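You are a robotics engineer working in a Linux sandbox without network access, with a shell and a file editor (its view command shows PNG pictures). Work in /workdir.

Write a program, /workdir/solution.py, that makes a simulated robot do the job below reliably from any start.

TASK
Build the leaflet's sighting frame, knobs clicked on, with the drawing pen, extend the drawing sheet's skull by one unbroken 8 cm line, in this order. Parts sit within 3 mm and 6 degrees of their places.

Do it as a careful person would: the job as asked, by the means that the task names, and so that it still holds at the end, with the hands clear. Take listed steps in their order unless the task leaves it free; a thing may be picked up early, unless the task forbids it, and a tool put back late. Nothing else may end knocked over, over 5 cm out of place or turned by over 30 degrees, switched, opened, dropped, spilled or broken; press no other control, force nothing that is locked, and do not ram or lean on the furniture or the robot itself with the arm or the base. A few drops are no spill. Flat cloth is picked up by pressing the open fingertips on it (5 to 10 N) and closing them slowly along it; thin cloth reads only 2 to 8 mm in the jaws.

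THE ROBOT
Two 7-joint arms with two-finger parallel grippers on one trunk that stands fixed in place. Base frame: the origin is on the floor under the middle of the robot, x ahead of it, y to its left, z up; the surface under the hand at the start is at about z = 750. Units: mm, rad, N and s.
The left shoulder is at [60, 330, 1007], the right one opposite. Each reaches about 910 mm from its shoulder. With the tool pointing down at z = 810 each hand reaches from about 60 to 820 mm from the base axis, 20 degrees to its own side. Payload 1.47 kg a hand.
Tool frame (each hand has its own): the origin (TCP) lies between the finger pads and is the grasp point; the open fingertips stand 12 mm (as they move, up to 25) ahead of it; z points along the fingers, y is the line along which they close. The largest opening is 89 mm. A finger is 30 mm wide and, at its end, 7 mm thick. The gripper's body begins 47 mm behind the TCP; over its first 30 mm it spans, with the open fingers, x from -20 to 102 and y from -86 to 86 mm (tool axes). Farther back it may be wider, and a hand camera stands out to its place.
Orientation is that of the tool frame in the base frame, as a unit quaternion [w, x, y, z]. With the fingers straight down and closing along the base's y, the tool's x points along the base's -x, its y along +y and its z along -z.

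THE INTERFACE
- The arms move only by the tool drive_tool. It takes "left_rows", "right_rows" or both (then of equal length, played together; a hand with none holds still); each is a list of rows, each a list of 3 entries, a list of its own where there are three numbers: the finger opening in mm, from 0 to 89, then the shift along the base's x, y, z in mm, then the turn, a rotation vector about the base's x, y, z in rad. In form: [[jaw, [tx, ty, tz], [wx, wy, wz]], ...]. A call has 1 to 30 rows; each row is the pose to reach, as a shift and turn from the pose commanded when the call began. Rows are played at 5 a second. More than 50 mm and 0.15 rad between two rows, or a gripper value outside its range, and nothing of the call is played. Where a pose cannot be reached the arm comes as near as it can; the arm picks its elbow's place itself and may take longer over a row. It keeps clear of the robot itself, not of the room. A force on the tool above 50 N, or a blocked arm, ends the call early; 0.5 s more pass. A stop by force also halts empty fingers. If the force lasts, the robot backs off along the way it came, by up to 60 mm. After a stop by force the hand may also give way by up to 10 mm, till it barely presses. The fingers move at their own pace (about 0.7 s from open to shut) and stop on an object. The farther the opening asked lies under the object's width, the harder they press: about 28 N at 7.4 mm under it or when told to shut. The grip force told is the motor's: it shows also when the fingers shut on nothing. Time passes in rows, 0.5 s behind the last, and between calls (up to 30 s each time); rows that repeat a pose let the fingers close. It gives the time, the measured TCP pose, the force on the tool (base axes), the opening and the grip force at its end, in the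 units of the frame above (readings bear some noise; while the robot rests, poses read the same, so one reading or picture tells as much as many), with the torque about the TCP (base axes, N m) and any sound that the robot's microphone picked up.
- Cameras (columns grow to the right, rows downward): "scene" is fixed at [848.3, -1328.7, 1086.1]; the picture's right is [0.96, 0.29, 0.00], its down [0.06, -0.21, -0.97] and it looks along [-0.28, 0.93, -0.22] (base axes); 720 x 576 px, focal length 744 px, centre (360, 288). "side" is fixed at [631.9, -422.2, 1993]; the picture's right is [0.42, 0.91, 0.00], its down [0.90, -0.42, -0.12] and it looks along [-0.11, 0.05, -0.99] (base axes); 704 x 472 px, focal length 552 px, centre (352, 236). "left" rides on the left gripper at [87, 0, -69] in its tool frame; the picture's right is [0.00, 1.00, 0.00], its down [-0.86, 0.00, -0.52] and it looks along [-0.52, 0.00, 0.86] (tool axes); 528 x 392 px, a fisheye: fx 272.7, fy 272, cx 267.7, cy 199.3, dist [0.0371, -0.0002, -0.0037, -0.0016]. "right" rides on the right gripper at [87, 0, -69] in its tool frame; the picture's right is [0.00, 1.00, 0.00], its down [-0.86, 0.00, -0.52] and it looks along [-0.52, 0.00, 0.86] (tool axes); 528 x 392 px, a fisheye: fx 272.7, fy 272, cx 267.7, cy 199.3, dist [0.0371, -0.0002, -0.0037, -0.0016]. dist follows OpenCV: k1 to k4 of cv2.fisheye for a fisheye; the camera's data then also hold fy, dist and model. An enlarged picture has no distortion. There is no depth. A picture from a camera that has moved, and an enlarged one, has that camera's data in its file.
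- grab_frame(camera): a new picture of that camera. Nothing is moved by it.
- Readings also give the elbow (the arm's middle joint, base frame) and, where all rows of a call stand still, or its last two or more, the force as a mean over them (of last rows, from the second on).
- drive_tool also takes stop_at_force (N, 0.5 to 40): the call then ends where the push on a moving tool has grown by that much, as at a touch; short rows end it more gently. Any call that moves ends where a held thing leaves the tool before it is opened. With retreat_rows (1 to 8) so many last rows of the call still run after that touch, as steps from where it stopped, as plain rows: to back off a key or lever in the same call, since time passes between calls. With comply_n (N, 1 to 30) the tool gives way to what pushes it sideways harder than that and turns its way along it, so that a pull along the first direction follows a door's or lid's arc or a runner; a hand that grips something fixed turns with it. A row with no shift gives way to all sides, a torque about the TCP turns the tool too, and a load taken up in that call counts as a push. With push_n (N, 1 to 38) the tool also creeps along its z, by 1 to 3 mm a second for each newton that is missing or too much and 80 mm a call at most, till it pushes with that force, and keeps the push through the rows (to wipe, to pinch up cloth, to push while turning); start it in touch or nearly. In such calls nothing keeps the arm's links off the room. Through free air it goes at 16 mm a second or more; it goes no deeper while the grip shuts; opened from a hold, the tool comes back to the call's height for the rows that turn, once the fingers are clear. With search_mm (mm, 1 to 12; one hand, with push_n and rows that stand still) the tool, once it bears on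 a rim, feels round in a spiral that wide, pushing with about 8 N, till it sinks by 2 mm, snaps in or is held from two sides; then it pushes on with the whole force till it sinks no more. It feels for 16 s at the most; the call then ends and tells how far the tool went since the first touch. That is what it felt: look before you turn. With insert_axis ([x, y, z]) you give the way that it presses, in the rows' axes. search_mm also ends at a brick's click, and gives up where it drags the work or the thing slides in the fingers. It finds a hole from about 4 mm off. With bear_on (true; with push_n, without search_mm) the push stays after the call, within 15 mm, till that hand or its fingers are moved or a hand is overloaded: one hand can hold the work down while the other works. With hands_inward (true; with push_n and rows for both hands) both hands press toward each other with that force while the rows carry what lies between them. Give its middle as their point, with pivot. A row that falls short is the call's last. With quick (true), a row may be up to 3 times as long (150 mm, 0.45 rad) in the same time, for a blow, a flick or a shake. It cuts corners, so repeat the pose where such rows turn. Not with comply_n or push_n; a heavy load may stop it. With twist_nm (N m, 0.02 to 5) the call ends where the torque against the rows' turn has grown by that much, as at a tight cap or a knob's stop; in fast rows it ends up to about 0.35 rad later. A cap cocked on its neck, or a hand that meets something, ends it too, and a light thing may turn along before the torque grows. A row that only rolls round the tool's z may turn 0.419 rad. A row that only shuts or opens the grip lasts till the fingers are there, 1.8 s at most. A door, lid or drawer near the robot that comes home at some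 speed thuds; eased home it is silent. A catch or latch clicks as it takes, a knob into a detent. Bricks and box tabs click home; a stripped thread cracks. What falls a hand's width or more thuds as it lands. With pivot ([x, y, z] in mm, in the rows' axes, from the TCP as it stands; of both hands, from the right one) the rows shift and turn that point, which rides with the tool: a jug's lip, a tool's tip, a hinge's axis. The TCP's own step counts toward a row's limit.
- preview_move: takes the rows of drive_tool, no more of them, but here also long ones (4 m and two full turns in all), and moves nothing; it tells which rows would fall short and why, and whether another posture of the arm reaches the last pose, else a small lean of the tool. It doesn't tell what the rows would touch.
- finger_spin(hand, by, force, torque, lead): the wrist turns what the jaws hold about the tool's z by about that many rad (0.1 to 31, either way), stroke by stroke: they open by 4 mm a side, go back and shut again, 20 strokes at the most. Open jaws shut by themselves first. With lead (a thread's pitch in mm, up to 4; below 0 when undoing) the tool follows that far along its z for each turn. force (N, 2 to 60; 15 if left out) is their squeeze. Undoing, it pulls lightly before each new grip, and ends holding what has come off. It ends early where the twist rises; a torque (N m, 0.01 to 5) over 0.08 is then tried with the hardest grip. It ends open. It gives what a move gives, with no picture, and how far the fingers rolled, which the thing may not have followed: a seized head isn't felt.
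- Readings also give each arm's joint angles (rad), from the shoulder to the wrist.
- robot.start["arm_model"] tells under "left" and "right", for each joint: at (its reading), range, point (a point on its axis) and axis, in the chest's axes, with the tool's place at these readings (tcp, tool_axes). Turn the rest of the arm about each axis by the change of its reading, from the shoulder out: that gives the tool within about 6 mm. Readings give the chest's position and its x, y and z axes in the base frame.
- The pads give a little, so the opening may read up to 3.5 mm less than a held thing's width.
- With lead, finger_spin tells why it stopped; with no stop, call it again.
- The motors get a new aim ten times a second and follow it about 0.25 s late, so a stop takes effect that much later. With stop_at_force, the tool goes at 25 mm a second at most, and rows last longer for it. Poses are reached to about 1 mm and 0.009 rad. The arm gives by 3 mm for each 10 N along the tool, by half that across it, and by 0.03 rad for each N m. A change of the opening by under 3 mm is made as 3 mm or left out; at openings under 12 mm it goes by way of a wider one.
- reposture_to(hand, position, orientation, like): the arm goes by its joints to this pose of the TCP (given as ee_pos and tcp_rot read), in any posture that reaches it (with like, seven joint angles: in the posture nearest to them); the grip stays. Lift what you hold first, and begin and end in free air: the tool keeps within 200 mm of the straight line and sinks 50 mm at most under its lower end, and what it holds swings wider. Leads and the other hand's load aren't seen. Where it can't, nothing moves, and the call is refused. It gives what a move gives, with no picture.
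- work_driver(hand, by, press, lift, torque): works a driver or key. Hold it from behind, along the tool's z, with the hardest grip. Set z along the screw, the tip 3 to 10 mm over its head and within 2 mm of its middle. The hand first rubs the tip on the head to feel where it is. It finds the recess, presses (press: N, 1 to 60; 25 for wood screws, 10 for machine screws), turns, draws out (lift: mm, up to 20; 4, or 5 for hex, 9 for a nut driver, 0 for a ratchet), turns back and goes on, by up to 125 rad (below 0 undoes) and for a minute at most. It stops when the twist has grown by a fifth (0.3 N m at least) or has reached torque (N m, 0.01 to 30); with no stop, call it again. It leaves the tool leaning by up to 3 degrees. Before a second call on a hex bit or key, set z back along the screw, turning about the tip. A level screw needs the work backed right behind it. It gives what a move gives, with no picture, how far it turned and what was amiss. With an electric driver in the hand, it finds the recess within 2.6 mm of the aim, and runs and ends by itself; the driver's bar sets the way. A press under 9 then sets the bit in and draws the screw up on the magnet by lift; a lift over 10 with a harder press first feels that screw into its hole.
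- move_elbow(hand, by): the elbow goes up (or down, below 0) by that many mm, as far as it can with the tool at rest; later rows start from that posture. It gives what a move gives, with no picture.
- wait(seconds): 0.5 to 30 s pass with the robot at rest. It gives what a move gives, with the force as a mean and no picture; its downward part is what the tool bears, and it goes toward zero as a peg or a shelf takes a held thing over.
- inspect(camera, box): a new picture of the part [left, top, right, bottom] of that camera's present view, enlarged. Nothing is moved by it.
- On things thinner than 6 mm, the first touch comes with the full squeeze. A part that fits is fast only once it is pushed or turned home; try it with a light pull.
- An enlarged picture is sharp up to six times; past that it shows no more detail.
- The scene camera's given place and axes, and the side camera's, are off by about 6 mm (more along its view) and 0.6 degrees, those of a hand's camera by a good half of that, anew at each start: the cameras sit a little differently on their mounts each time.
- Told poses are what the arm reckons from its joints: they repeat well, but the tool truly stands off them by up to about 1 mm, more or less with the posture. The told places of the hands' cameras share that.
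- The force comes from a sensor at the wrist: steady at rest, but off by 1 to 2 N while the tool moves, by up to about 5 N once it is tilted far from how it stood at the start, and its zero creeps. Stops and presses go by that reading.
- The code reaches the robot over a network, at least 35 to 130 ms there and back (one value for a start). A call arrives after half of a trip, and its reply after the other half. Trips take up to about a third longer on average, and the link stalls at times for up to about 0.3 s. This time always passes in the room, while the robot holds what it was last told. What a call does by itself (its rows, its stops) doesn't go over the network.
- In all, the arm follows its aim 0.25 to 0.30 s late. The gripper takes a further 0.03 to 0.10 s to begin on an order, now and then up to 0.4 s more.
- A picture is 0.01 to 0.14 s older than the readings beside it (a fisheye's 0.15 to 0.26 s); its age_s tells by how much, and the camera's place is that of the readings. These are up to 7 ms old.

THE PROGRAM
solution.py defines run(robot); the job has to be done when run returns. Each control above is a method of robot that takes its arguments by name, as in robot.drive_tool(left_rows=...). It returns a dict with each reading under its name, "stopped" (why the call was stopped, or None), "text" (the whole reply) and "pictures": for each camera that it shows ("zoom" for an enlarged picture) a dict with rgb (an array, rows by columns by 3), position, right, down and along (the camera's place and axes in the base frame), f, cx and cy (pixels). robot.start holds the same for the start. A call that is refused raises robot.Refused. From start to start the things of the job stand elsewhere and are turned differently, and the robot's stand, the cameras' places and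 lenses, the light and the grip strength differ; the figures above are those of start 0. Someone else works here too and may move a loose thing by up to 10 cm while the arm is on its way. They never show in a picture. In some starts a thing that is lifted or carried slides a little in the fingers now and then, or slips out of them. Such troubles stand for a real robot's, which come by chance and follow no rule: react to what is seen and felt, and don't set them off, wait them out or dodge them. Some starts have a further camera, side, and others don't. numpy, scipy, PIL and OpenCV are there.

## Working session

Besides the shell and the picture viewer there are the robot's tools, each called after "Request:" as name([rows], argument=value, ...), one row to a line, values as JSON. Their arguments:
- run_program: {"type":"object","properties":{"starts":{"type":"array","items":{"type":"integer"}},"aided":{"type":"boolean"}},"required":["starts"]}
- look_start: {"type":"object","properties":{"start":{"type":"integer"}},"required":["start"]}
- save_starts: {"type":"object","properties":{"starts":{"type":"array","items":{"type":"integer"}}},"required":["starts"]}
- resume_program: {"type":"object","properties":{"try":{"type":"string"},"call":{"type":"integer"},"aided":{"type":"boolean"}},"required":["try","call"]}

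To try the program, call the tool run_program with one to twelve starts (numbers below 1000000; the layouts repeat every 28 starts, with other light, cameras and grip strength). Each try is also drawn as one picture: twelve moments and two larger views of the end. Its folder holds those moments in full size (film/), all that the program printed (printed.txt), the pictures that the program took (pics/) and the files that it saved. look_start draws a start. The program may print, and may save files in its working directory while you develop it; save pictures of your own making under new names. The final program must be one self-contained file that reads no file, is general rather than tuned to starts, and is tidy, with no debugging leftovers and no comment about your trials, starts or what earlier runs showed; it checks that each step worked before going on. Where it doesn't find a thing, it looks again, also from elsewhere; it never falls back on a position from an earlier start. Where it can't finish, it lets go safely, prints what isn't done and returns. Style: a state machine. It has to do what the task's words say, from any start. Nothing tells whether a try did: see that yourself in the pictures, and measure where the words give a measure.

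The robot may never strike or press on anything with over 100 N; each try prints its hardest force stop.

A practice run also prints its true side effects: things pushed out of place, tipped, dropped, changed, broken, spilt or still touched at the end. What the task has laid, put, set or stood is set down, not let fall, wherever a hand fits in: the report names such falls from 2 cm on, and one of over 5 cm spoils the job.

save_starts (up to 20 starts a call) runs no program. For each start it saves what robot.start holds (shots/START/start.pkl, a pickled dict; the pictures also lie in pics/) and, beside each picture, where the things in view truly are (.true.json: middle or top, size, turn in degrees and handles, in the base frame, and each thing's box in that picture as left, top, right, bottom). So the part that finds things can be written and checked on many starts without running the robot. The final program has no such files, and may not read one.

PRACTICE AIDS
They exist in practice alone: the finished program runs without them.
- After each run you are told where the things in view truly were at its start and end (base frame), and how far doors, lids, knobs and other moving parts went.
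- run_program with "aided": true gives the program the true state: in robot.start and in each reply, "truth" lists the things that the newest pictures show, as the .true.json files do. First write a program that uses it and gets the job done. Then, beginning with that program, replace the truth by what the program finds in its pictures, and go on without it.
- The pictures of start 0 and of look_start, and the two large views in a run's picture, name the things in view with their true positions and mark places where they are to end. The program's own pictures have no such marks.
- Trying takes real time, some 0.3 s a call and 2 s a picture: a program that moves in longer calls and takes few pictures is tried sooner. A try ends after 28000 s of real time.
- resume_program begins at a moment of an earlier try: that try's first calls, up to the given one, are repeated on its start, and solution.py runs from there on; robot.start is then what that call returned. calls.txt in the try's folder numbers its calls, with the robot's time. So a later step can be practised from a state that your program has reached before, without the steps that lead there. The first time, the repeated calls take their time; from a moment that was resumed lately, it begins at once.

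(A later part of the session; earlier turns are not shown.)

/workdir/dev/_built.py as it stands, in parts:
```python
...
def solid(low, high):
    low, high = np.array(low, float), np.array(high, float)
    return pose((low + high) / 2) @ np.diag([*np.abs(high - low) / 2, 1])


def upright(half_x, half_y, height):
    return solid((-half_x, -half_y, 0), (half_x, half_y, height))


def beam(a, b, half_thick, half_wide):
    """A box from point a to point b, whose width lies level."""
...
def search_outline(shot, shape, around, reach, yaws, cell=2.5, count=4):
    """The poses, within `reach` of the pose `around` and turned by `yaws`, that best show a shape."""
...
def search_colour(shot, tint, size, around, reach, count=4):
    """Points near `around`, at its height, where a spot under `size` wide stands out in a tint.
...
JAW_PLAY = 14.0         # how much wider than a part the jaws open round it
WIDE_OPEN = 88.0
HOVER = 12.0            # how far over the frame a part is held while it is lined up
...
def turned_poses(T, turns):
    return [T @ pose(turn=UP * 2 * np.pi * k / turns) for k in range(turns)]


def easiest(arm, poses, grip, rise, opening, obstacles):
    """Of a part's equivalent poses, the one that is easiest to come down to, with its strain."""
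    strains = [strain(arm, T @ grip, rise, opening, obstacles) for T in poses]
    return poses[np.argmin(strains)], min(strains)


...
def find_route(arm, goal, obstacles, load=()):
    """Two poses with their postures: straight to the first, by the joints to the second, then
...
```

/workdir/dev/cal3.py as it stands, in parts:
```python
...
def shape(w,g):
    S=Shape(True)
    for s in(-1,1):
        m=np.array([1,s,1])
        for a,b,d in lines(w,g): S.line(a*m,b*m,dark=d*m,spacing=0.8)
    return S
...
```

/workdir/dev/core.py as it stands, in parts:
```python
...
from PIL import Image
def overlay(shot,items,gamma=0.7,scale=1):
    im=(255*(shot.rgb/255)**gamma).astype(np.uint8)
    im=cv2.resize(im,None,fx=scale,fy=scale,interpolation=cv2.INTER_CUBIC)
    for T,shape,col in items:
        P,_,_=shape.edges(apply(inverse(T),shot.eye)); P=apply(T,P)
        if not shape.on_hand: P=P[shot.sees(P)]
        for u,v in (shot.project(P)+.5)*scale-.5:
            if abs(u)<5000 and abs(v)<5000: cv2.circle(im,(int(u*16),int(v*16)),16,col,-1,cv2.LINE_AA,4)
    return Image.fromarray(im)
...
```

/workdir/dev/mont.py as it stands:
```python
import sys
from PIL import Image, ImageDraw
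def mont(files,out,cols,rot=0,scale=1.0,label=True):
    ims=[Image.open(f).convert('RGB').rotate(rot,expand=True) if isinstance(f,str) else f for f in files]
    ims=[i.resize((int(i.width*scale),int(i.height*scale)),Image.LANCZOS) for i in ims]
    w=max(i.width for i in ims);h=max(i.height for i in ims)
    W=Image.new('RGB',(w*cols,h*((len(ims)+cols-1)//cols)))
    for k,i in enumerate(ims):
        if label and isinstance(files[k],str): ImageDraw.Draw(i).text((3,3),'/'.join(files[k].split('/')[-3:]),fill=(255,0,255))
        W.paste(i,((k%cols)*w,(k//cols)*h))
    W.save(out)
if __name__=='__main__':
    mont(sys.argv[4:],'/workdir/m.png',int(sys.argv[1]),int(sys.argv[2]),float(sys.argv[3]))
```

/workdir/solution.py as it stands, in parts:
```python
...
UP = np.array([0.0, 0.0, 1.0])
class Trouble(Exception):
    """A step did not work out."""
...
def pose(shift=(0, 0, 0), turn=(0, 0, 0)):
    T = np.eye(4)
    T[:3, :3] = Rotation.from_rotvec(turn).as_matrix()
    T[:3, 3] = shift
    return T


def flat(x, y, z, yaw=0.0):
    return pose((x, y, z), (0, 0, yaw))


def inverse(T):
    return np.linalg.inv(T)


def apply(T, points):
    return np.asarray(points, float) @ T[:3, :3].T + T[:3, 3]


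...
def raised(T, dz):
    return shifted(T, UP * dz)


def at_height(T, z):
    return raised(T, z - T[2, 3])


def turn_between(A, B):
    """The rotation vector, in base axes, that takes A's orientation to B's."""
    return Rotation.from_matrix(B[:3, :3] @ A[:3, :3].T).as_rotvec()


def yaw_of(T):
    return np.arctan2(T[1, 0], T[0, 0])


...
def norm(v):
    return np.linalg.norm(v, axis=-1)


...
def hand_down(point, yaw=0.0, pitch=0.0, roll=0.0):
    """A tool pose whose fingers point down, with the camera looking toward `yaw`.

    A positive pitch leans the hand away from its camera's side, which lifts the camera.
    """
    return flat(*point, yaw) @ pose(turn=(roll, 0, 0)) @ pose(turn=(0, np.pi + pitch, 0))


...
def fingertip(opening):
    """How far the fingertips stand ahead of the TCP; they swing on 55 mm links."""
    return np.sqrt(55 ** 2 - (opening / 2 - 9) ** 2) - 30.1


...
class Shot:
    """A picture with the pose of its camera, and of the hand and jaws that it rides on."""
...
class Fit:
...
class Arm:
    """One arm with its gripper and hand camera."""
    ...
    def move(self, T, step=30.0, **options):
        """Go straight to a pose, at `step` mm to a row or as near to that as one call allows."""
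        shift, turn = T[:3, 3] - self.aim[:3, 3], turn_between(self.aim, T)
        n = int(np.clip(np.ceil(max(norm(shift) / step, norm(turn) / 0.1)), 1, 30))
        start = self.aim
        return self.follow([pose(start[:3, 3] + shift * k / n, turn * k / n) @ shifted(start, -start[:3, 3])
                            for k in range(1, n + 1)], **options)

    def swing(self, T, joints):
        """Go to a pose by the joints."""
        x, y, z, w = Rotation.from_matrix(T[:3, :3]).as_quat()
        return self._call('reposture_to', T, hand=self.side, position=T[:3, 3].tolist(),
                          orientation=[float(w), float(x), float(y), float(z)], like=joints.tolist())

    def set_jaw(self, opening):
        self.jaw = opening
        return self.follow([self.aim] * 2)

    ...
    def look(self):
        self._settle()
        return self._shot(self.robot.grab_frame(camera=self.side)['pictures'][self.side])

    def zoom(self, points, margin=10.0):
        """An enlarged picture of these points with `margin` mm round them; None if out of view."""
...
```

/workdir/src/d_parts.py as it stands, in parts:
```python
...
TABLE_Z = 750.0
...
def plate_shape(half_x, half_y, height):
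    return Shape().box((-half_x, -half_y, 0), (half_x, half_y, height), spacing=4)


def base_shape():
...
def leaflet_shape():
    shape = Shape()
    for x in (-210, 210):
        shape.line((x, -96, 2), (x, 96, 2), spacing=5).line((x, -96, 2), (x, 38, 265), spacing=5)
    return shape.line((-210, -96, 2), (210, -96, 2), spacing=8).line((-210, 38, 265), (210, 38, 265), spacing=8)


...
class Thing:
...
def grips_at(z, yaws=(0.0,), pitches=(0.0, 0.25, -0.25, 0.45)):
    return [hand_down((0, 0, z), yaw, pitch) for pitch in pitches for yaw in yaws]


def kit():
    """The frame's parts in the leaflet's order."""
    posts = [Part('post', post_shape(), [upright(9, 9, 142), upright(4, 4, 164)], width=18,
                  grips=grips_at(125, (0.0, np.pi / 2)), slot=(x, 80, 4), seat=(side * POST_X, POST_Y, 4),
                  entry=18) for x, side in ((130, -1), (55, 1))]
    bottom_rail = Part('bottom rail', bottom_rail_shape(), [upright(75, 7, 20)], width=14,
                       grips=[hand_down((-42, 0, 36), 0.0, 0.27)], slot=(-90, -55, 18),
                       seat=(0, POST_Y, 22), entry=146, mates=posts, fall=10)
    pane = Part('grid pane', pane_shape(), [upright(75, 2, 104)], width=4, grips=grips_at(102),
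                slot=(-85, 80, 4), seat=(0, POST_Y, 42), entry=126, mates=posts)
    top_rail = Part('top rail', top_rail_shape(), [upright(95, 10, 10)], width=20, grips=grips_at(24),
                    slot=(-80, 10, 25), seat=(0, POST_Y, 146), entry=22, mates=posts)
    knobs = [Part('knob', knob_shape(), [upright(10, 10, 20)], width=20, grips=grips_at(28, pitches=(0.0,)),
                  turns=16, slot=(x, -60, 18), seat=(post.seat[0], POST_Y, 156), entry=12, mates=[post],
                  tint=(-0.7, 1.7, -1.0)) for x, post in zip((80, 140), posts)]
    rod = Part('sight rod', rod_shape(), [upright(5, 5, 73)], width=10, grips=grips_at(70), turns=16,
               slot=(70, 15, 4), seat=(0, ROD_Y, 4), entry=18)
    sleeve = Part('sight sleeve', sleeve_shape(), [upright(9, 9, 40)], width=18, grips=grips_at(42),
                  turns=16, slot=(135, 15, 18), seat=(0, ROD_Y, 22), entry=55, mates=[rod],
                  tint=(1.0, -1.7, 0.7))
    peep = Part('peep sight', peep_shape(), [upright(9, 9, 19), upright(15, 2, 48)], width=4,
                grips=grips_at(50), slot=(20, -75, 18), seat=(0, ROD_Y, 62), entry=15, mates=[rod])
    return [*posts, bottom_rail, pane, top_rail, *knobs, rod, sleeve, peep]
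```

```bash
cd /workdir && python - <<'EOF'
p='/workdir/src/d_parts.py'; s=open(p).read()
s=s.replace('''def kit():''','''def knob_grips():
    """The bulb sits just behind the fingertips; in tight places, near a corner of the pads."""
    ways = ((0, 0, 8), (0, 8, 8), (0, -8, 8), (0.3, -8, 6.3), (-0.3, 8, 6.3), (0.55, -10, 6.3), (-0.55, 10, 6.3))
    return [hand_down((0, 0, 11), 0.0, pitch) @ pose((-aside, 0, behind - fingertip(20)))
            for pitch, aside, behind in ways]


def kit():''')
s=s.replace("grips=grips_at(28, pitches=(0.0,)),","grips=knob_grips(),")
open(p,'w').write(s)
EOF
cat > src/h_bench.py <<'EOF'
# ---------------------------------------------------------------------------- the bench

class Bench:
    """Where everything on the table is believed to be."""

    def __init__(self):
        self.table = Thing('table', None, [upright(1500, 1500, 30)], flat(0, 0, TABLE_Z - 30))
        self.board = Thing('board', plate_shape(180, 115, 18), [upright(180, 115, 18)])
        self.base = Thing('base', base_shape(), [upright(100, 75, 22)])
        self.leaflet = Thing('leaflet', leaflet_shape(), [
            upright(210, 97, 3), beam((0, -96, 0), (0, 40, 268), 16, 212), solid((-160, -40, 0), (160, 97, 200))])
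        self.parts = kit()

    def things(self, *but):
        return [thing for thing in (self.table, self.board, self.base, self.leaflet, *self.parts)
                if thing.pose is not None and thing not in but]

    def obstacles(self, *but):
        return np.array([thing.pose @ box for thing in self.things(*but) for box in thing.solids])

    def screens(self, *but):
        """The parts that may hide something from a camera."""
        return [(part.pose, part.shape) for part in self.things(*but) if isinstance(part, Part)]

    def move_base(self, T):
        for part in self.parts:
            if part.seated:
                part.pose = T @ inverse(self.base.pose) @ part.pose
        self.base.pose = T

    def seat(self, part):
        return self.base.pose @ pose(part.seat)

    def slot(self, part):
        return self.board.pose @ pose(part.slot)


def corners(thing, T=None):
    signs = np.stack(np.meshgrid(*[(-1, 1)] * 3), -1).reshape(-1, 3)
    return np.concatenate([apply((thing.pose if T is None else T) @ box, signs) for box in thing.solids])


def best_fit(shots, shape, guesses, prior, others=()):
    fits = [fit_shape([(shot, shape) for shot in shots], T, prior, others=others) for T in guesses]
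    return max(fits, key=lambda fit: fit.support, default=Fit(None, 0.0, None))


EOF
cat > src/j_job.py <<'EOF'
# ---------------------------------------------------------------------------- the job

GOOD_FIT = 0.42
ON_A_TOP = (3, 3, 0.5, 0.002, 0.002, 0.03)          # priors for fit_shape
IN_A_SLOT = (2, 2, 0.5, 0.015, 0.015, 0.02)
IN_THE_JAWS = (3, 0.4, 3, 0.008, 0.05, 0.008)


class Job:
    """The state machine.  Each state is a method that returns the next state, or None at the end."""

    def __init__(self, robot):
        self.robot = robot
        self.left, self.right = Arm(robot, 'left'), Arm(robot, 'right')
        self.arm = self.right
        self.parked = set()
        self.bench = Bench()
        self.part = None
        self.held = None            # the held part's pose in the tool frame

    def run(self):
        state = self.calibrate
        while state:
            state = state()

    # ------------------------------------------------------------------ getting about

    def travel(self, goal):
        """Take the working hand, and what it holds, to a pose by a free way."""
        arm, carrying = self.arm, self.held is not None
        load = [self.held @ box for box in self.part.solids] if carrying else []
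        first, second, joints = find_route(arm, goal, self.bench.obstacles(self.part if carrying else None), load)
        stopped = norm((first - arm.aim)[:3, 3]) > 1 and arm.move(first)
        stopped = stopped or arm.swing(second, joints)
        stopped = stopped or norm((goal - second)[:3, 3]) > 1 and arm.move(goal)
        if stopped:
            raise Trouble(f'the {arm.side} arm was stopped on its way: {stopped}')

    def take_turn(self, arm):
        """Make `arm` the working one, with the other parked at its side."""
        self.arm = self.left if arm is self.right else self.right
        if self.arm not in self.parked:
            side = 1 if self.arm is self.left else -1
            self.travel(hand_down((150, 700 * side, 1150), 0.4 * side))
        self.arm, self.parked = arm, {self.arm}

    def overview(self, arm, x, y):
        """A picture from high over a point of the table."""
        self.arm = arm
        self.parked.discard(arm)
        self.travel(hand_down((x, y, 1090), 0.0, 0.35))
        return arm.look()

    # ------------------------------------------------------------------ finding things

    def calibrate(self):
        for arm in (self.left, self.right):
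            if not arm.calibrate():
                raise Trouble(f'the {arm.side} camera does not show its fingers')
        return self.survey

    def survey(self):
        bench = self.bench
        for arm in (self.left, self.right):
            arm.move(at_height(arm.aim, max(arm.aim[2, 3], 1090)))
        right, left = self.overview(self.right, 400, -220), self.overview(self.left, 400, 170)
        for thing, shot, y, reach, yaws in ((bench.board, left, 100, 300, np.arange(-180, 0, 2)),
                                            (bench.base, right, -150, 330, np.arange(0, 360, 3)),
                                            (bench.leaflet, right, -600, 220, np.arange(-110, -70, 2))):
            guesses = search_outline(shot, thing.shape, flat(400, y, TABLE_Z), reach, np.radians(yaws), 3)
            found = best_fit([shot], thing.shape, guesses, ON_A_TOP)
            if found.support < GOOD_FIT:
                raise Trouble(f'the {thing.name} was not found')
            thing.pose = found.pose
        for part in bench.parts:
            part.pose = bench.slot(part)
        for part in bench.parts:
            if part.tint:
                middle = part.pose[:3, 3] + UP * part.height / 2
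                if not any(search_colour(shot, part.tint, 1.8 * part.height, middle, 10 + part.height)
                           for shot in (left, right)):
                    around = np.array([400, -150, TABLE_Z + part.height / 2])
                    for spot in search_colour(right, part.tint, 1.8 * part.height, around, 330):
                        if np.any(np.abs(apply(inverse(bench.board.pose), spot)[:2]) > (180, 115)):
                            part.pose = flat(*spot[:2], TABLE_Z)
                            break
        return self.choose

    def refit_base(self, others):
        bench = self.bench
        shot = self.arm.zoom(corners(bench.base), 5)
        found = fit_shape([(shot, bench.base.shape)], bench.base.pose, (2, 2, 0.5, 0.002, 0.002, 0.015), others=others)
        if found.support < GOOD_FIT:
            raise Trouble('the base is not where it was')
        bench.move_base(found.pose)

    # ------------------------------------------------------------------ one part

    def choose(self):
        """Pick the next part, and the arm and grip that suit both its place and its seat."""
        bench = self.bench
        self.part = part = next((part for part in bench.parts if not part.seated), None)
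        if part is None:
            return None
        obstacles, ways = bench.obstacles(part), []
        seats = turned_poses(raised(bench.seat(part), part.fall), part.turns)
        for arm in (self.left, self.right):
            for rank, grip in enumerate(part.grips):
                start, picking = easiest(arm, turned_poses(part.pose, part.turns), grip, 70,
                                         part.width + JAW_PLAY, obstacles)
                if picking < np.inf:
                    end, placing = easiest(arm, seats, grip, max(60, part.entry + HOVER - part.fall),
                                           part.width + 8, obstacles)
                    ways.append((picking + placing + 0.1 * rank + 0.3 * (arm is not self.arm), arm, grip, start, end))
        cost, arm, self.grip, start, end = min(ways, key=lambda way: way[0], default=[np.inf] * 5)
        if cost == np.inf:
            raise Trouble(f'no grip on the {part.name} reaches its seat')
        part.pose, self.seat_turn = start, yaw_of(inverse(bench.seat(part)) @ end)
        self.take_turn(arm)
        return self.approach

    def approach(self):
        """Hover over the part and see exactly where it is."""
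        arm, part = self.arm, self.part
        self.travel(raised(part.pose @ self.grip, 70))
        shot = arm.zoom(corners(part), 10)
        others = self.bench.screens(part)
        if part.slot[2] < 18:
            others.append((self.bench.board.pose, self.bench.board.shape))
        found = fit_shape([(shot, part.shape)], part.pose, IN_A_SLOT if not part.tint else (5, 5, 0.3, 0, 0, 0), others=others)
        if found.support < GOOD_FIT:
            raise Trouble(f'the {part.name} is not where it was')
        part.pose = found.pose
        return self.grasp

    def grasp(self):
        arm, part = self.arm, self.part
        goal = part.pose @ self.grip
        arm.set_jaw(part.width + JAW_PLAY)
        arm.move(raised(goal, 45))
        if arm.move(goal, 10, stop_at_force=6):
            raise Trouble(f'the fingers met something beside the {part.name}')
        arm.set_jaw(0)
        if not -3.5 < arm.opening - part.width < 1.5:
            raise Trouble(f'the fingers missed the {part.name}')
        self.held = inverse(self.grip)
        if arm.move(raised(arm.aim, 30), 10):
            raise Trouble(f'the {part.name} does not come free')
        return self.carry

    def goal(self):
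        """Where the tool has to be for the held part to sit in its seat."""
        return self.bench.seat(self.part) @ pose(turn=UP * self.seat_turn) @ inverse(self.held)

    def carry(self):
        self.travel(raised(self.goal(), self.part.entry + HOVER))
        return self.align

    def align(self):
        """See how the part lies in the jaws and where its seat is, and line them up."""
        arm, part, bench = self.arm, self.part, self.bench
        shot = arm.zoom(corners(part, arm.tool @ self.held), 8)
        found = fit_shape([(shot, part.shape)], shot.tool @ self.held, IN_THE_JAWS, shot.tool)
        if found.support < GOOD_FIT:
            raise Trouble(f'the {part.name} is not in the jaws as it was')
        self.held, part.pose = inverse(shot.tool) @ found.pose, found.pose
        self.refit_base(bench.screens())
        arm.move(raised(self.goal(), part.entry + 3), 10)
        return self.insert

    def insert(self):
        arm, part = self.arm, self.part
        goal = self.goal()
        arm.move(raised(goal, part.fall or -3), 5, stop_at_force=6)
        short = (arm.tool - goal)[2, 3] - part.fall
        if part.name == 'knob':
            arm.move(raised(goal, -12), 1, stop_at_force=38)
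            short = (arm.tool - goal)[2, 3]
        if short > 2:
            raise Trouble(f'the {part.name} stops {short:.1f} mm short of its seat')
        return self.release

    def release(self):
        arm, part = self.arm, self.part
        arm.set_jaw(part.width + 8)
        part.pose, part.seated, self.held = self.goal() @ self.held, True, None
        arm.move(raised(arm.aim, max(60, part.entry + HOVER - part.fall)), 20)
        arm.set_jaw(WIDE_OPEN)
        return self.check

    def check(self):
        arm, part = self.arm, self.part
        shot = arm.zoom(corners(part), 10)
        others = [*self.bench.screens(part), (self.bench.base.pose, self.bench.base.shape)]
        found = fit_shape([(shot, part.shape)], part.pose, (1.5, 1.5, 1.5, 0.015, 0.015, 0.03), others=others)
        return self.choose


def run(robot):
    Job(robot).run()
EOF
cat > dev/m_debug.py <<'EOF'


# ======== dev only: tracing
import pickle as _pk, traceback as _tb
_FITS=[]; _N=[0]; _JOB=[None]; _TRUTH={}
_fit0=fit_shape
def _r(v,n=1): return '['+' '.join(f'{x:.{n}f}' for x in np.ravel(v))+']'
def _name(shape):
    j=_JOB[0]
    for t in (j.bench.board,j.bench.base,j.bench.leaflet,*j.bench.parts,*[v for v in vars(j.bench).values() if isinstance(v,Thing)]):
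        if t.shape is shape: return t.name
    return 'hand' if shape.on_hand else '?'
def fit_shape(views,guess,prior,frame=None,others=()):
    f=_fit0(views,guess,prior,frame,others)
    F=guess if frame is None else frame
    d=inverse(F)@f.pose@inverse(guess)@F
    nm=_name(views[0][1])
    print(f'      fit#{len(_FITS)} {nm} s={f.support:.2f} d={_r(d[:3,3])} r={_r(1000*turn_between(np.eye(4),d),0)} at={_r(f.pose[:3,3])}')
    _FITS.append(dict(name=nm,state=getattr(_JOB[0],'_st',''),guess=guess,prior=prior,frame=frame,pose=f.pose,support=f.support,
        others=[(T,_name(s)) for T,s in others],shots=[getattr(s,'_id',None) for s,_ in views]))
    return f
_SHOTS=[]
_shot0=Arm._shot
def _shot(self,picture):
    s=_shot0(self,picture); s._id=len(_SHOTS)
    _SHOTS.append(({**picture,'rgb':cv2.imencode('.png',np.asarray(picture['rgb'],np.uint8))[1]},s.camera,s.tool,s.opening,_N[0],getattr(_JOB[0],'_st','')))
    return s
Arm._shot=_shot
class _Spy:
    def __init__(s,r): s._r=r; s.start=r.start; s.Refused=r.Refused
    def __getattr__(s,name):
        fn=getattr(s._r,name)
        def call(**k):
            try: out=fn(**k)
            except Exception as e:
                print('    REFUSED',name,str(e)[:300]); raise
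            _N[0]+=1
            for t in out.get('truth',[]) or []: _TRUTH[(t['name'],tuple(t['centre']))]=(_N[0],t)
            if name not in('inspect','grab_frame'):
                side=k.get('hand') or ('left' if 'left_rows' in k else 'right' if 'right_rows' in k else _JOB[0].arm.side)
                opt={a:b for a,b in k.items() if a not in('left_rows','right_rows','hand','position','orientation','like')}
                extra={a:b for a,b in out.items() if not a.startswith(('left_','right_','chest')) and a not in('text','pictures','stopped','time_s','truth')}
                rows=k.get(side+'_rows')
                what=f'{name[:5]} {side[0]}'+(f' n{len(rows)} j{rows[-1][0]:.0f} {_r(rows[-1][1])}' if rows else '')
                print(f'    {_N[0]} t{out["time_s"]:.0f} {what} {opt or ""} -> {_r(out[side+"_ee_pos"])} F{_r(out[side+"_contact_force"])} w{out[side+"_gripper_width"]} g{out[side+"_gripper_force"]:.0f} {out["stopped"] or ""} {extra or ""}')
                if name=='reposture_to' and np.abs(np.array(out[side+'_joint angles'])-k['like']).max()>0.25: print('      posture differs',_r(out[side+'_joint angles'],2),_r(k['like'],2))
            return out
        return call
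def _wrap(name):
    fn=getattr(Job,name)
    def w(self,*a,**k):
        self._st=name+' '+(self.part.name if self.part else '')
        print('  ==',self._st)
        try: return fn(self,*a,**k)
        except Trouble as e:
            print('  !! TROUBLE',e); _EV.append(f'{_N[0]}:{e}'); raise
    w.__name__=name
    setattr(Job,name,w)
_EV=[]
import re as _re, inspect as _in
for _n,_f in list(vars(Job).items()):
    if callable(_f) and _n in _STATES.split(): _wrap(_n)
def run(robot):
    job=Job(_Spy(robot)); _JOB[0]=job
    try: job.run()
    except Exception: print(_tb.format_exc()[-900:])
    finally:
        _pk.dump(dict(fits=_FITS,shots=_SHOTS,truth=_TRUTH),open('log.pkl','wb'))
        print('\n'*3+'SUMMARY seated',sum(p.seated for p in job.bench.parts),'calls',_N[0],'events',_EV)
EOF
cat > dev/build.py <<'EOF'
import glob,sys,re
src=''.join(open(f).read() for f in sorted(glob.glob('/workdir/src/*.py')))
if sys.argv[1:]:
    states=sorted(set(re.findall(r'(?:return|else|state =) self\.(\w+)(?=\s|$)',src,re.M)))
    src+='\n_STATES=%r\n'%' '.join(states)
for f in sys.argv[1:]: src+='\n'+open(f).read()
open('/workdir/solution.py','w').write(src.rstrip()+'\n')
compile(src,'solution.py','exec')
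EOF
python dev/build.py dev/m_debug.py && grep -n "^_STATES" solution.py && python -c "
import solution" && python -m pyflakes solution.py 2>&1 | head
```

```text
1157:_STATES='align approach calibrate carry check choose grasp insert release right survey'
python3.13: No module named pyflakes
```

Request:
run_program(starts=[0])

```text
start 0: the program ran to its end; ended at 63 s after 44 calls; force stops 0; side effects: sf post0 is still touched; picture: runs/013_start0/film.png
truly, at the start (base frame, mm): frame base middle [391.0, -287.0, 761.0], turned 0.0 degrees; grooved post middle [463.0, 27.0, 836.0], turned -79.0 degrees; grooved post middle [477.0, -47.0, 836.0], turned -79.0 degrees; bottom rail middle [304.0, 144.0, 778.0], turned -79.0 degrees; grid pane middle [436.0, 164.0, 806.0], turned -79.0 degrees; top rail middle [370.0, 146.0, 780.0], turned -79.0 degrees; sight rod middle [402.0, 0.0, 790.0], turned -79.0 degrees; sight sleeve middle [464.0, -183.0, 770.0], turned -40.0 degrees; peep sight middle [305.0, 32.0, 792.0], turned -79.0 degrees; post knob middle [330.0, -24.0, 778.0], turned -79.0 degrees; post knob middle [341.0, -83.0, 778.0], turned -79.0 degrees; drawing pen middle [697.0, -75.0, 756.0], turned -173.0 degrees; drawing sheet middle [700.0, -204.0, 750.0], its own corners [[552.0, 1.0, 750.0], [550.0, -410.0, 758.0], [848.0, -410.0, 754.0], [848.0, 10.0, 754.0]], 100% lying open; frame board middle [375.0, 66.0, 764.0], turned -79.0 degrees; pen cap middle [690.0, -16.0, 758.0], turned -173.0 degrees; brown wrapping paper middle [674.0, 253.0, 752.0], its own corners [[553.0, 365.0, 750.0], [608.0, 141.0, 752.0], [800.0, 129.0, 753.0], [740.0, 434.0, 756.0]], 100% lying open
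truly, at the end (base frame, mm): frame base middle [391.0, -287.0, 761.0], turned 0.0 degrees; grooved post middle [471.0, -238.0, 852.0], turned 0.0 degrees; grooved post middle [311.0, -239.0, 836.0], turned 0.0 degrees; bottom rail middle [304.0, 144.0, 778.0], turned -79.0 degrees; grid pane middle [436.0, 164.0, 806.0], turned -79.0 degrees; top rail middle [370.0, 146.0, 780.0], turned -79.0 degrees; sight rod middle [402.0, 0.0, 790.0], turned -79.0 degrees; sight sleeve middle [464.0, -183.0, 770.0], turned -40.0 degrees; peep sight middle [305.0, 32.0, 792.0], turned -79.0 degrees; post knob middle [330.0, -24.0, 778.0], turned -79.0 degrees; post knob middle [341.0, -83.0, 778.0], turned -79.0 degrees; drawing pen middle [697.0, -75.0, 756.0], turned -173.0 degrees; drawing sheet middle [700.0, -204.0, 750.0], its own corners [[552.0, 1.0, 750.0], [550.0, -410.0, 758.0], [848.0, -410.0, 754.0], [848.0, 10.0, 754.0]], 100% lying open; graphite pencil middle [666.0, -473.0, 754.0], turned -2.0 degrees; pen cap middle [690.0, -16.0, 758.0], turned -173.0 degrees; frame board middle [375.0, 66.0, 764.0], turned -79.0 degrees
j32 [0.4 0.5 -24.0]  -> [463.4 26.8 924.4] F[-0.2 0.1 -0.1] w32.0 g0  {"right joints allow a turn about the tool's z of": [1.047, -5.76]}
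    35 t52 drive r n5 j32 [0.0 0.0 -45.0] {'stop_at_force': 6} -> [463.6 27.0 879.4] F[-0.1 0.0 0.2] w32.0 g0  {"right joints allow a turn about the tool's z of": [1.047, -5.76]}
    36 t54 drive r n2 j0 [0.0 0.0 0.0]  -> [463.5 26.8 879.3] F[0.0 0.1 0.3] w18.2 g28  {"right joints allow a turn about the tool's z of": [1.047, -5.76]}
    37 t55 drive r n3 j0 [0.0 0.0 30.0]  -> [464.2 26.7 910.0] F[0.0 0.1 -0.4] w18.2 g28  {"right joints allow a turn about the tool's z of": [1.047, -5.76]}
  == carry post
    38 t56 drive r n1 j0 [0.0 0.0 29.3]  -> [463.5 26.7 938.5] F[0.0 -0.2 -0.5] w18.2 g28  {"right joints allow a turn about the tool's z of": [1.047, -5.236]}
    39 t59 repos r  -> [470.7 -238.3 938.1] F[-0.1 0.2 -0.6] w18.2 g28  
    40 t60 drive r n1 j0 [0.0 0.0 -30.0]  -> [470.3 -238.6 908.7] F[-0.2 0.0 -0.3] w18.2 g28  {"right joints allow a turn about the tool's z of": [2.793, -3.316]}
  == align post
      fit#19 post s=0.74 d=[0.1 -0.0 -1.0] r=[-3 7 -2] at=[472.0 -238.3 784.3]
      fit#20 base s=0.80 d=[0.4 1.2 -0.8] r=[1 0 -0] at=[391.5 -285.7 748.9]
    43 t62 drive r n2 j0 [0.3 1.0 -10.8]  -> [471.2 -237.7 897.5] F[-0.2 0.0 -0.2] w18.2 g28  {"right joints allow a turn about the tool's z of": [2.793, -3.142]}
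  == insert post
    44 t63 drive r n5 j0 [0.0 0.0 -24.0] {'stop_at_force': 6} -> [471.4 -237.7 895.2] F[-0.2 -0.6 0.5] w18.2 g28 stopped in row 3 (right hand): the force on the tool changed by as much as was asked; the commanded pose now lies on the row's line, as far along as the tool got {"right joints allow a turn about the tool's z of": [2.793, -3.142], 'stopped in row 3 (right hand)': "the force on the tool changed by as much as was asked; the commanded pose now lies on the row's line, as far along as the tool got"}
  !! TROUBLE the post stops 18.2 mm short of its seat
Traceback (most recent call last):
  File "solution.py", line 1223, in run
    try: job.run()
         ~~~~~~~^^
  File "solution.py", line 979, in run
    state = state()
  File "solution.py", line 1212, in w
    try: return fn(self,*a,**k)
                ~~^^^^^^^^^^^^^
  File "solution.py", line 1135, in insert
    raise Trouble(f'the {part.name} stops {short:.1f} mm short of its seat')
<run_path>.Trouble: the post stops 18.2 mm short of its seat




SUMMARY seated 1 calls 44 events ['44:the post stops 18.2 mm short of its seat']
```

```bash
cd /workdir && wc -l src/* solution.py && sed -i "s/if not a.startswith(('left_','right_','chest'))/if not a.startswith(('left','right','chest','stopped'))/; s/{out\[\"stopped\"\] or \"\"}/{(out[\"stopped\"] or \"\")[:110].replace('the force on the tool changed by as much as was asked','FORCE').split('; the comm')[0]}/" dev/m_debug.py && cat >> dev/core.py <<'EOF'
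def rundir(r):
    return sorted(glob.glob(f'/workdir/runs/{r}*'))[0] if not os.path.isdir(f'/workdir/runs/{r}') else f'/workdir/runs/{r}'
class Log:
    def __init__(s,r):
        d=pickle.load(open(rundir(r)+'/log.pkl','rb')); s.fits=d['fits']; s.raw=d['shots']; s.truth=d['truth']; s.d=d
        b=Bench(); s.shape={t.name:t.shape for t in (*[v for v in vars(b).values() if isinstance(v,Thing)],*b.parts)}
    def shot(s,i):
        p,c,t,o=s.raw[i][:4]; return Shot({**p,'rgb':cv2.imdecode(p['rgb'],1)},c,t,o)
    def refit(s,i,shape=None,prior=None):
        f=s.fits[i]
        return fit_shape([(s.shot(k),shape or s.shape[f['name']]) for k in f['shots']],f['guess'],f['prior'] if prior is None else prior,f['frame'],[(T,s.shape[n]) for T,n in f['others'] if n in s.shape])
    def view(s,i,scale=1.2,gamma=.7):
        f=s.fits[i]; out=[]
        for k in f['shots']:
            im=overlay(s.shot(k),[(f['pose'],s.shape[f['name']],(0,255,0))],gamma,scale,[(T,s.shape[n]) for T,n in f['others'] if n in s.shape])
            ImageDraw.Draw(im).text((3,3),f"{i} {f['name']} {f['support']:.2f} {f['state']}",fill=(255,0,255)); out.append(im)
        return out
from PIL import ImageDraw
EOF
sed -i 's/def overlay(shot,items,gamma=0.7,scale=1):/def overlay(shot,items,gamma=0.7,scale=1,others=()):/; s/P=P\[shot.sees(P)\]/P=P[shot.sees(P,others)]/' dev/core.py
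cat > dev/vf.py <<'EOF'
# vf.py run scale cols ids...   (id = fit number, or sN for a plain shot)
exec(open('/workdir/dev/core.py').read())
L=Log(sys.argv[1]); sc=float(sys.argv[2]); ims=[]
for a in sys.argv[4:]:
    if '/' in a: r,a=a.split('/'); L=Log(r)
    ims+=[overlay(L.shot(int(a[1:])),[],.7,sc)] if a[0]=='s' else L.view(int(a),sc)
mont(ims,'/workdir/m.png',int(sys.argv[3]))
EOF
grep -E "fit#|==" runs/013_start0/printed.txt | cut -c1-120; python dev/vf.py 013 1.4 2 15 16 19 20
```

```text
    90 src/a_geometry.py
   130 src/b_shapes.py
    52 src/b_solids.py
   182 src/c_fit.py
   144 src/d_parts.py
    74 src/e_search.py
   171 src/f_arm.py
    65 src/g_plan.py
    47 src/h_bench.py
   200 src/j_job.py
  1227 solution.py
  2382 total
  == calibrate 
      fit#0 hand s=0.75 d=[-1.4 -1.7 4.0] r=[-6 -5 0] at=[-1.0 -1.9 3.8]
      fit#1 hand s=0.84 d=[-1.3 -0.3 -0.8] r=[4 6 7] at=[0.9 -1.0 -0.2]
  == survey 
      fit#2 board s=0.77 d=[1.5 1.4 -0.5] r=[0 0 11] at=[374.7 65.8 749.5]
      fit#3 board s=0.54 d=[2.1 5.4 -0.3] r=[0 0 45] at=[357.7 62.7 749.7]
      fit#4 board s=0.55 d=[1.2 -0.6 -0.3] r=[0 0 10] at=[369.7 92.7 749.7]
      fit#5 board s=0.51 d=[-0.4 1.2 -0.3] r=[-0 1 -3] at=[335.1 58.6 749.7]
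      fit#6 base s=0.74 d=[2.3 0.4 0.0] r=[0 -0 4] at=[390.3 -287.6 750.0]
      fit#7 base s=0.49 d=[-1.8 -3.4 0.0] r=[-0 -0 8] at=[389.8 -191.6 750.0]
      fit#8 base s=0.39 d=[5.2 3.7 0.1] r=[0 -0 3] at=[390.2 -251.3 750.1]
      fit#9 base s=0.31 d=[-4.9 -4.4 -0.0] r=[0 -0 -24] at=[319.6 138.9 750.0]
      fit#10 leaflet s=0.63 d=[-0.1 0.6 -0.0] r=[-1 -1 -11] at=[367.6 -680.9 750.0]
      fit#11 leaflet s=0.47 d=[1.7 -3.7 -0.0] r=[1 1 15] at=[369.2 -424.6 750.0]
      fit#12 leaflet s=0.54 d=[1.7 -4.0 0.0] r=[-0 -0 -10] at=[414.3 -686.3 750.0]
      fit#13 leaflet s=0.57 d=[0.6 3.5 -0.0] r=[-1 -0 31] at=[403.6 -681.4 750.0]
  == choose 
  == approach post
      fit#14 post s=0.78 d=[0.5 -0.2 0.7] r=[-1 -1 1] at=[477.4 -46.7 754.2]
  == grasp post
  == carry post
  == align post
      fit#15 post s=0.55 d=[0.3 0.1 -0.8] r=[-1 2 -2] at=[311.2 -240.1 784.3]
      fit#16 base s=0.77 d=[0.8 0.7 -0.3] r=[0 -1 1] at=[391.1 -286.9 749.7]
  == insert post
  == release post
  == check post
      fit#17 post s=0.78 d=[0.4 -0.8 1.0] r=[-1 -5 -2] at=[310.5 -238.5 754.7]
  == choose post
  == approach post
      fit#18 post s=0.84 d=[0.5 -0.9 1.0] r=[-4 -1 -1] at=[464.3 27.1 754.5]
  == grasp post
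  == carry post
  == align post
      fit#19 post s=0.74 d=[0.1 -0.0 -1.0] r=[-3 7 -2] at=[472.0 -238.3 784.3]
      fit#20 base s=0.80 d=[0.4 1.2 -0.8] r=[1 0 -0] at=[391.5 -285.7 748.9]
  == insert post
```

View /workdir/m.png

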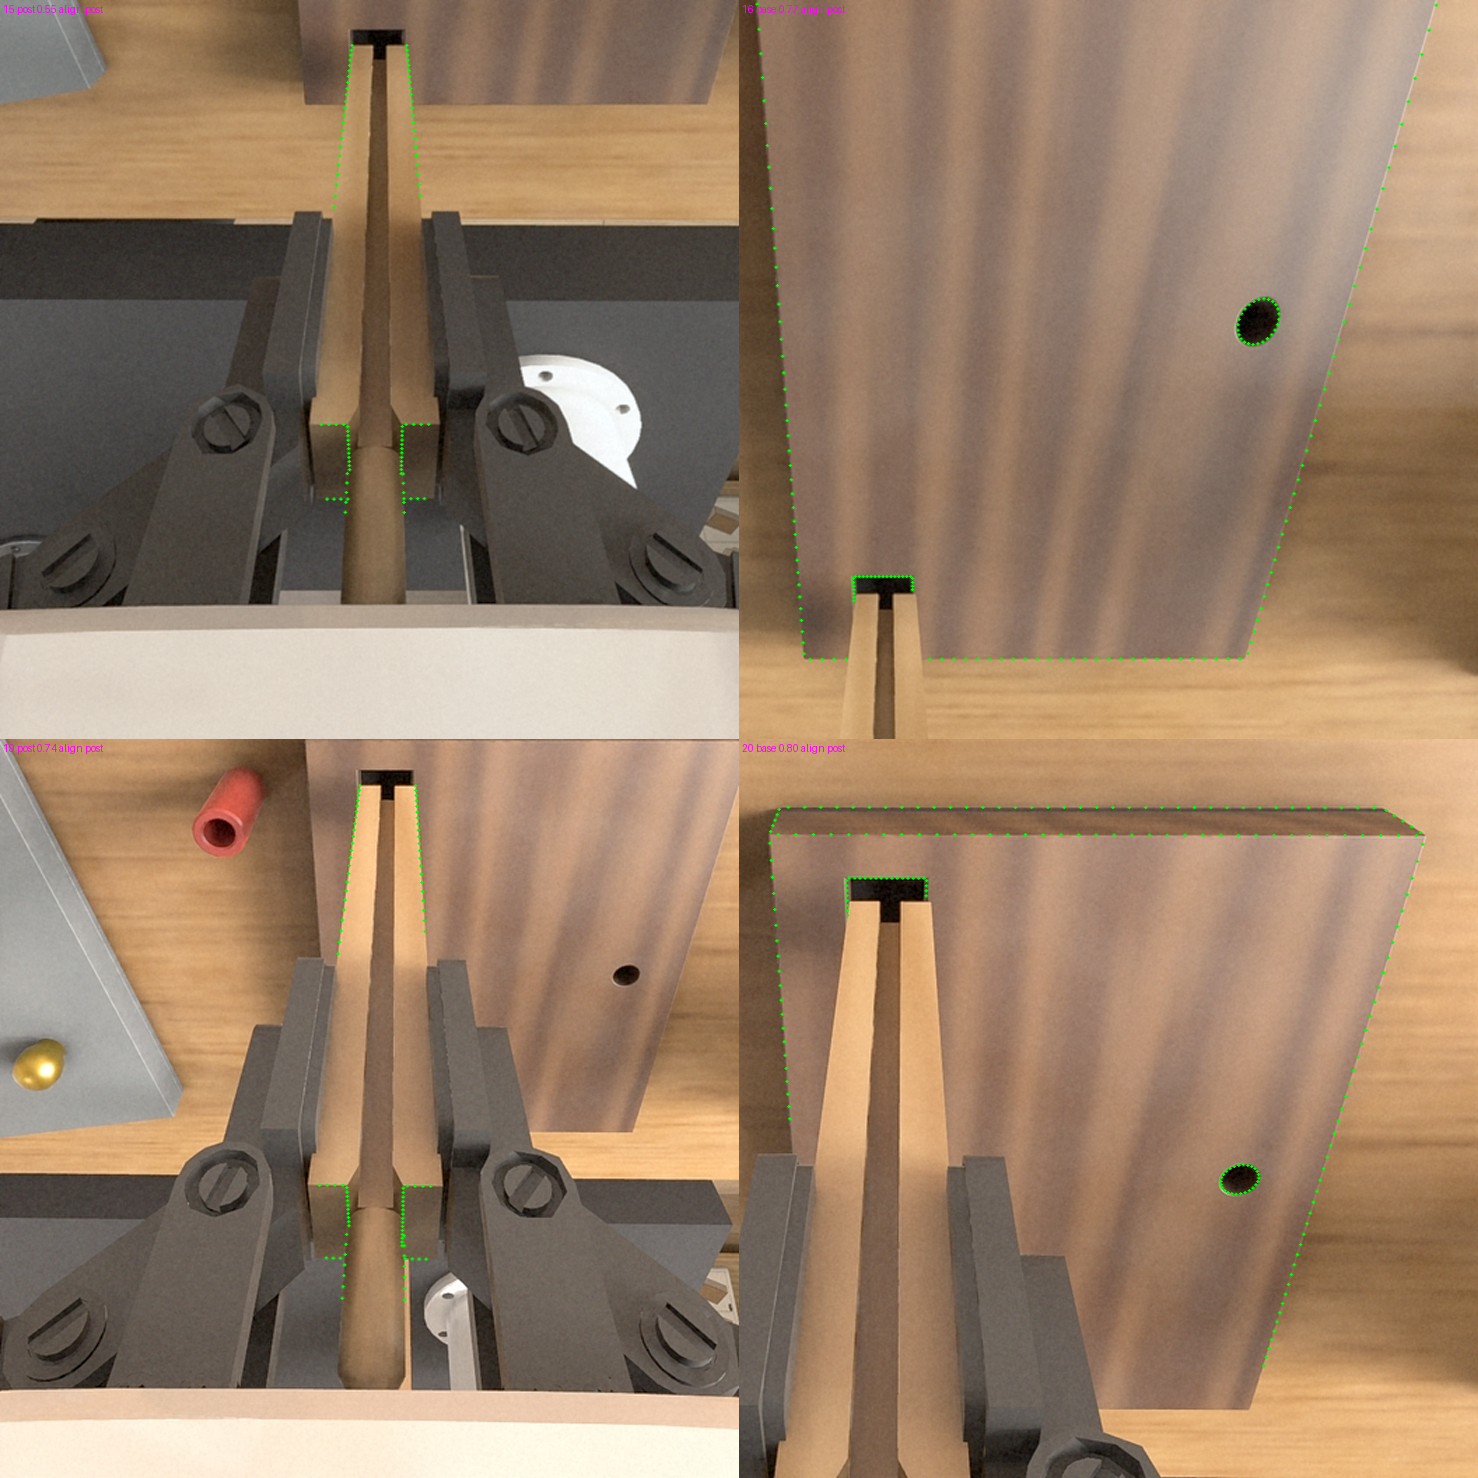

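```bash
cd /workdir && cat > solution.py <<'EOF'
import numpy as np
def run(robot):
    print([k for k in robot.start if not k.startswith('left')])
    z=[[0,[0,0,0],[0,0,0]]]
    def p(r): print(r['time_s'],r['right_ee_pos'],r['right_tcp_rot'],r['right_contact_force'],r['right_ft_torque'],r['stopped'])
    p(robot.start)
    p(robot.wait(seconds=0.5))
    r=robot.drive_tool(right_rows=z*2,push_n=10,search_mm=3,insert_axis=[0,0,-1]); p(r); print(r['text'][:700])
    p(robot.wait(seconds=0.5))
EOF
```

```text
(no output)
```

Request:
resume_program(try="runs/013_start0", call=44)

```text
start 0: the program ran to its end; ended at 68 s after 3 calls; force stops 0; side effects: sf post0 is still touched; picture: runs/014_start0/film.png
truly, at the start (base frame, mm): frame base middle [391.0, -287.0, 761.0], turned 0.0 degrees; grooved post middle [463.0, 27.0, 836.0], turned -79.0 degrees; grooved post middle [477.0, -47.0, 836.0], turned -79.0 degrees; bottom rail middle [304.0, 144.0, 778.0], turned -79.0 degrees; grid pane middle [436.0, 164.0, 806.0], turned -79.0 degrees; top rail middle [370.0, 146.0, 780.0], turned -79.0 degrees; sight rod middle [402.0, 0.0, 790.0], turned -79.0 degrees; sight sleeve middle [464.0, -183.0, 770.0], turned -40.0 degrees; peep sight middle [305.0, 32.0, 792.0], turned -79.0 degrees; post knob middle [330.0, -24.0, 778.0], turned -79.0 degrees; post knob middle [341.0, -83.0, 778.0], turned -79.0 degrees; drawing pen middle [697.0, -75.0, 756.0], turned -173.0 degrees; drawing sheet middle [700.0, -204.0, 750.0], its own corners [[552.0, 1.0, 750.0], [550.0, -410.0, 758.0], [848.0, -410.0, 754.0], [848.0, 10.0, 754.0]], 100% lying open; frame board middle [375.0, 66.0, 764.0], turned -79.0 degrees; pen cap middle [690.0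, -16.0, 758.0], turned -173.0 degrees; brown wrapping paper middle [674.0, 253.0, 752.0], its own corners [[553.0, 365.0, 750.0], [608.0, 141.0, 752.0], [800.0, 129.0, 753.0], [740.0, 434.0, 756.0]], 100% lying open
truly, at the end (base frame, mm): frame base middle [391.0, -287.0, 761.0], turned 0.0 degrees; grooved post middle [472.0, -238.0, 836.0], turned 0.0 degrees; grooved post middle [311.0, -239.0, 836.0], turned 0.0 degrees; bottom rail middle [304.0, 144.0, 778.0], turned -79.0 degrees; grid pane middle [436.0, 164.0, 806.0], turned -79.0 degrees; top rail middle [370.0, 146.0, 780.0], turned -79.0 degrees; sight rod middle [402.0, 0.0, 790.0], turned -79.0 degrees; sight sleeve middle [464.0, -183.0, 770.0], turned -40.0 degrees; peep sight middle [305.0, 32.0, 792.0], turned -79.0 degrees; post knob middle [330.0, -24.0, 778.0], turned -79.0 degrees; post knob middle [341.0, -83.0, 778.0], turned -79.0 degrees; drawing pen middle [697.0, -75.0, 756.0], turned -173.0 degrees; drawing sheet middle [700.0, -204.0, 750.0], its own corners [[552.0, 1.0, 750.0], [550.0, -410.0, 758.0], [848.0, -410.0, 754.0], [848.0, 10.0, 754.0]], 100% lying open; graphite pencil middle [666.0, -473.0, 754.0], turned -2.0 degrees; pen cap middle [690.0, -16.0, 758.0], turned -173.0 degrees; frame board middle [375.0, 66.0, 764.0], turned -79.0 degrees
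['stopped', 'text', 'time_s', 'right_ee_pos', 'right_tcp_rot', 'right_contact_force', 'right_ft_torque', 'right_gripper_width', 'right_gripper_force', 'right_joint angles', 'right_elbow', "right joints allow a turn about the tool's z of", 'chest position', 'chest axes', 'stopped in row 3 (right hand)', 'pictures', 'arm_model']
62.8 [471.4, -237.5, 895.1] [-0.002, 1.0, 0.001, -0.002] [-0.2, -0.6, 0.5] [-0.03, 0.02, -0.01] stopped in row 3 (right hand): the force on the tool changed by as much as was asked; the commanded pose now lies on the row's line, as far along as the tool got
63.9 [471.3, -237.5, 895.1] [-0.001, 1.0, 0.001, -0.002] [0.1, -0.4, 0.1] [-0.05, -0.01, 0.0] None
67.0 [473.0, -237.3, 879.1] [0.001, 1.0, 0.003, -0.01] [-0.4, -0.2, -0.1] [-0.05, 0.04, 0.0] stopped in row 2 (right hand): it sank and bears again, or is held from two sides; the commanded pose is now the measured one
time_s: 67.0
left_ee_pos: [150.1, 700.4, 1150.2]
left_tcp_rot: [-0.002, -0.197, 0.98, -0.001]
left_contact_force: [0.0, 0.1, 0.4]
left_mean force: [0.11, 0.15, 0.26]
left_ft_torque: [-0.02, -0.01, -0.01]
left_gripper_width: 87.5
left_gripper_force: 0.0
left_joint angles: [-1.293, -0.286, -0.03, 1.808, -0.01, 1.623, 2.217]
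left_elbow: [50.0, 299.3, 1303.0]
right_ee_pos: [473.0, -237.3, 879.1]
right_tcp_rot: [0.001, 1.0, 0.003, -0.01]
right_contact_force: [-0.4, -0.2, -0.1]
right_mean force: [-1.49, -0.83, 4.95]
right_ft_torque: [-0.05, 0.04, 0.0]
right_gripper_width: 18.2
right_gripper_force: 27.5
right_joint angles: [0.227, -0.019, -0.007, 2.33, 0.003, 0.85, 0.213]
right_elbow: [106.2, -320.
68.0 [472.9, -237.4, 879.1] [0.0, 1.0, 0.003, -0.009] [-0.3, 0.0, 0.1] [-0.02, 0.01, 0.0] None
```

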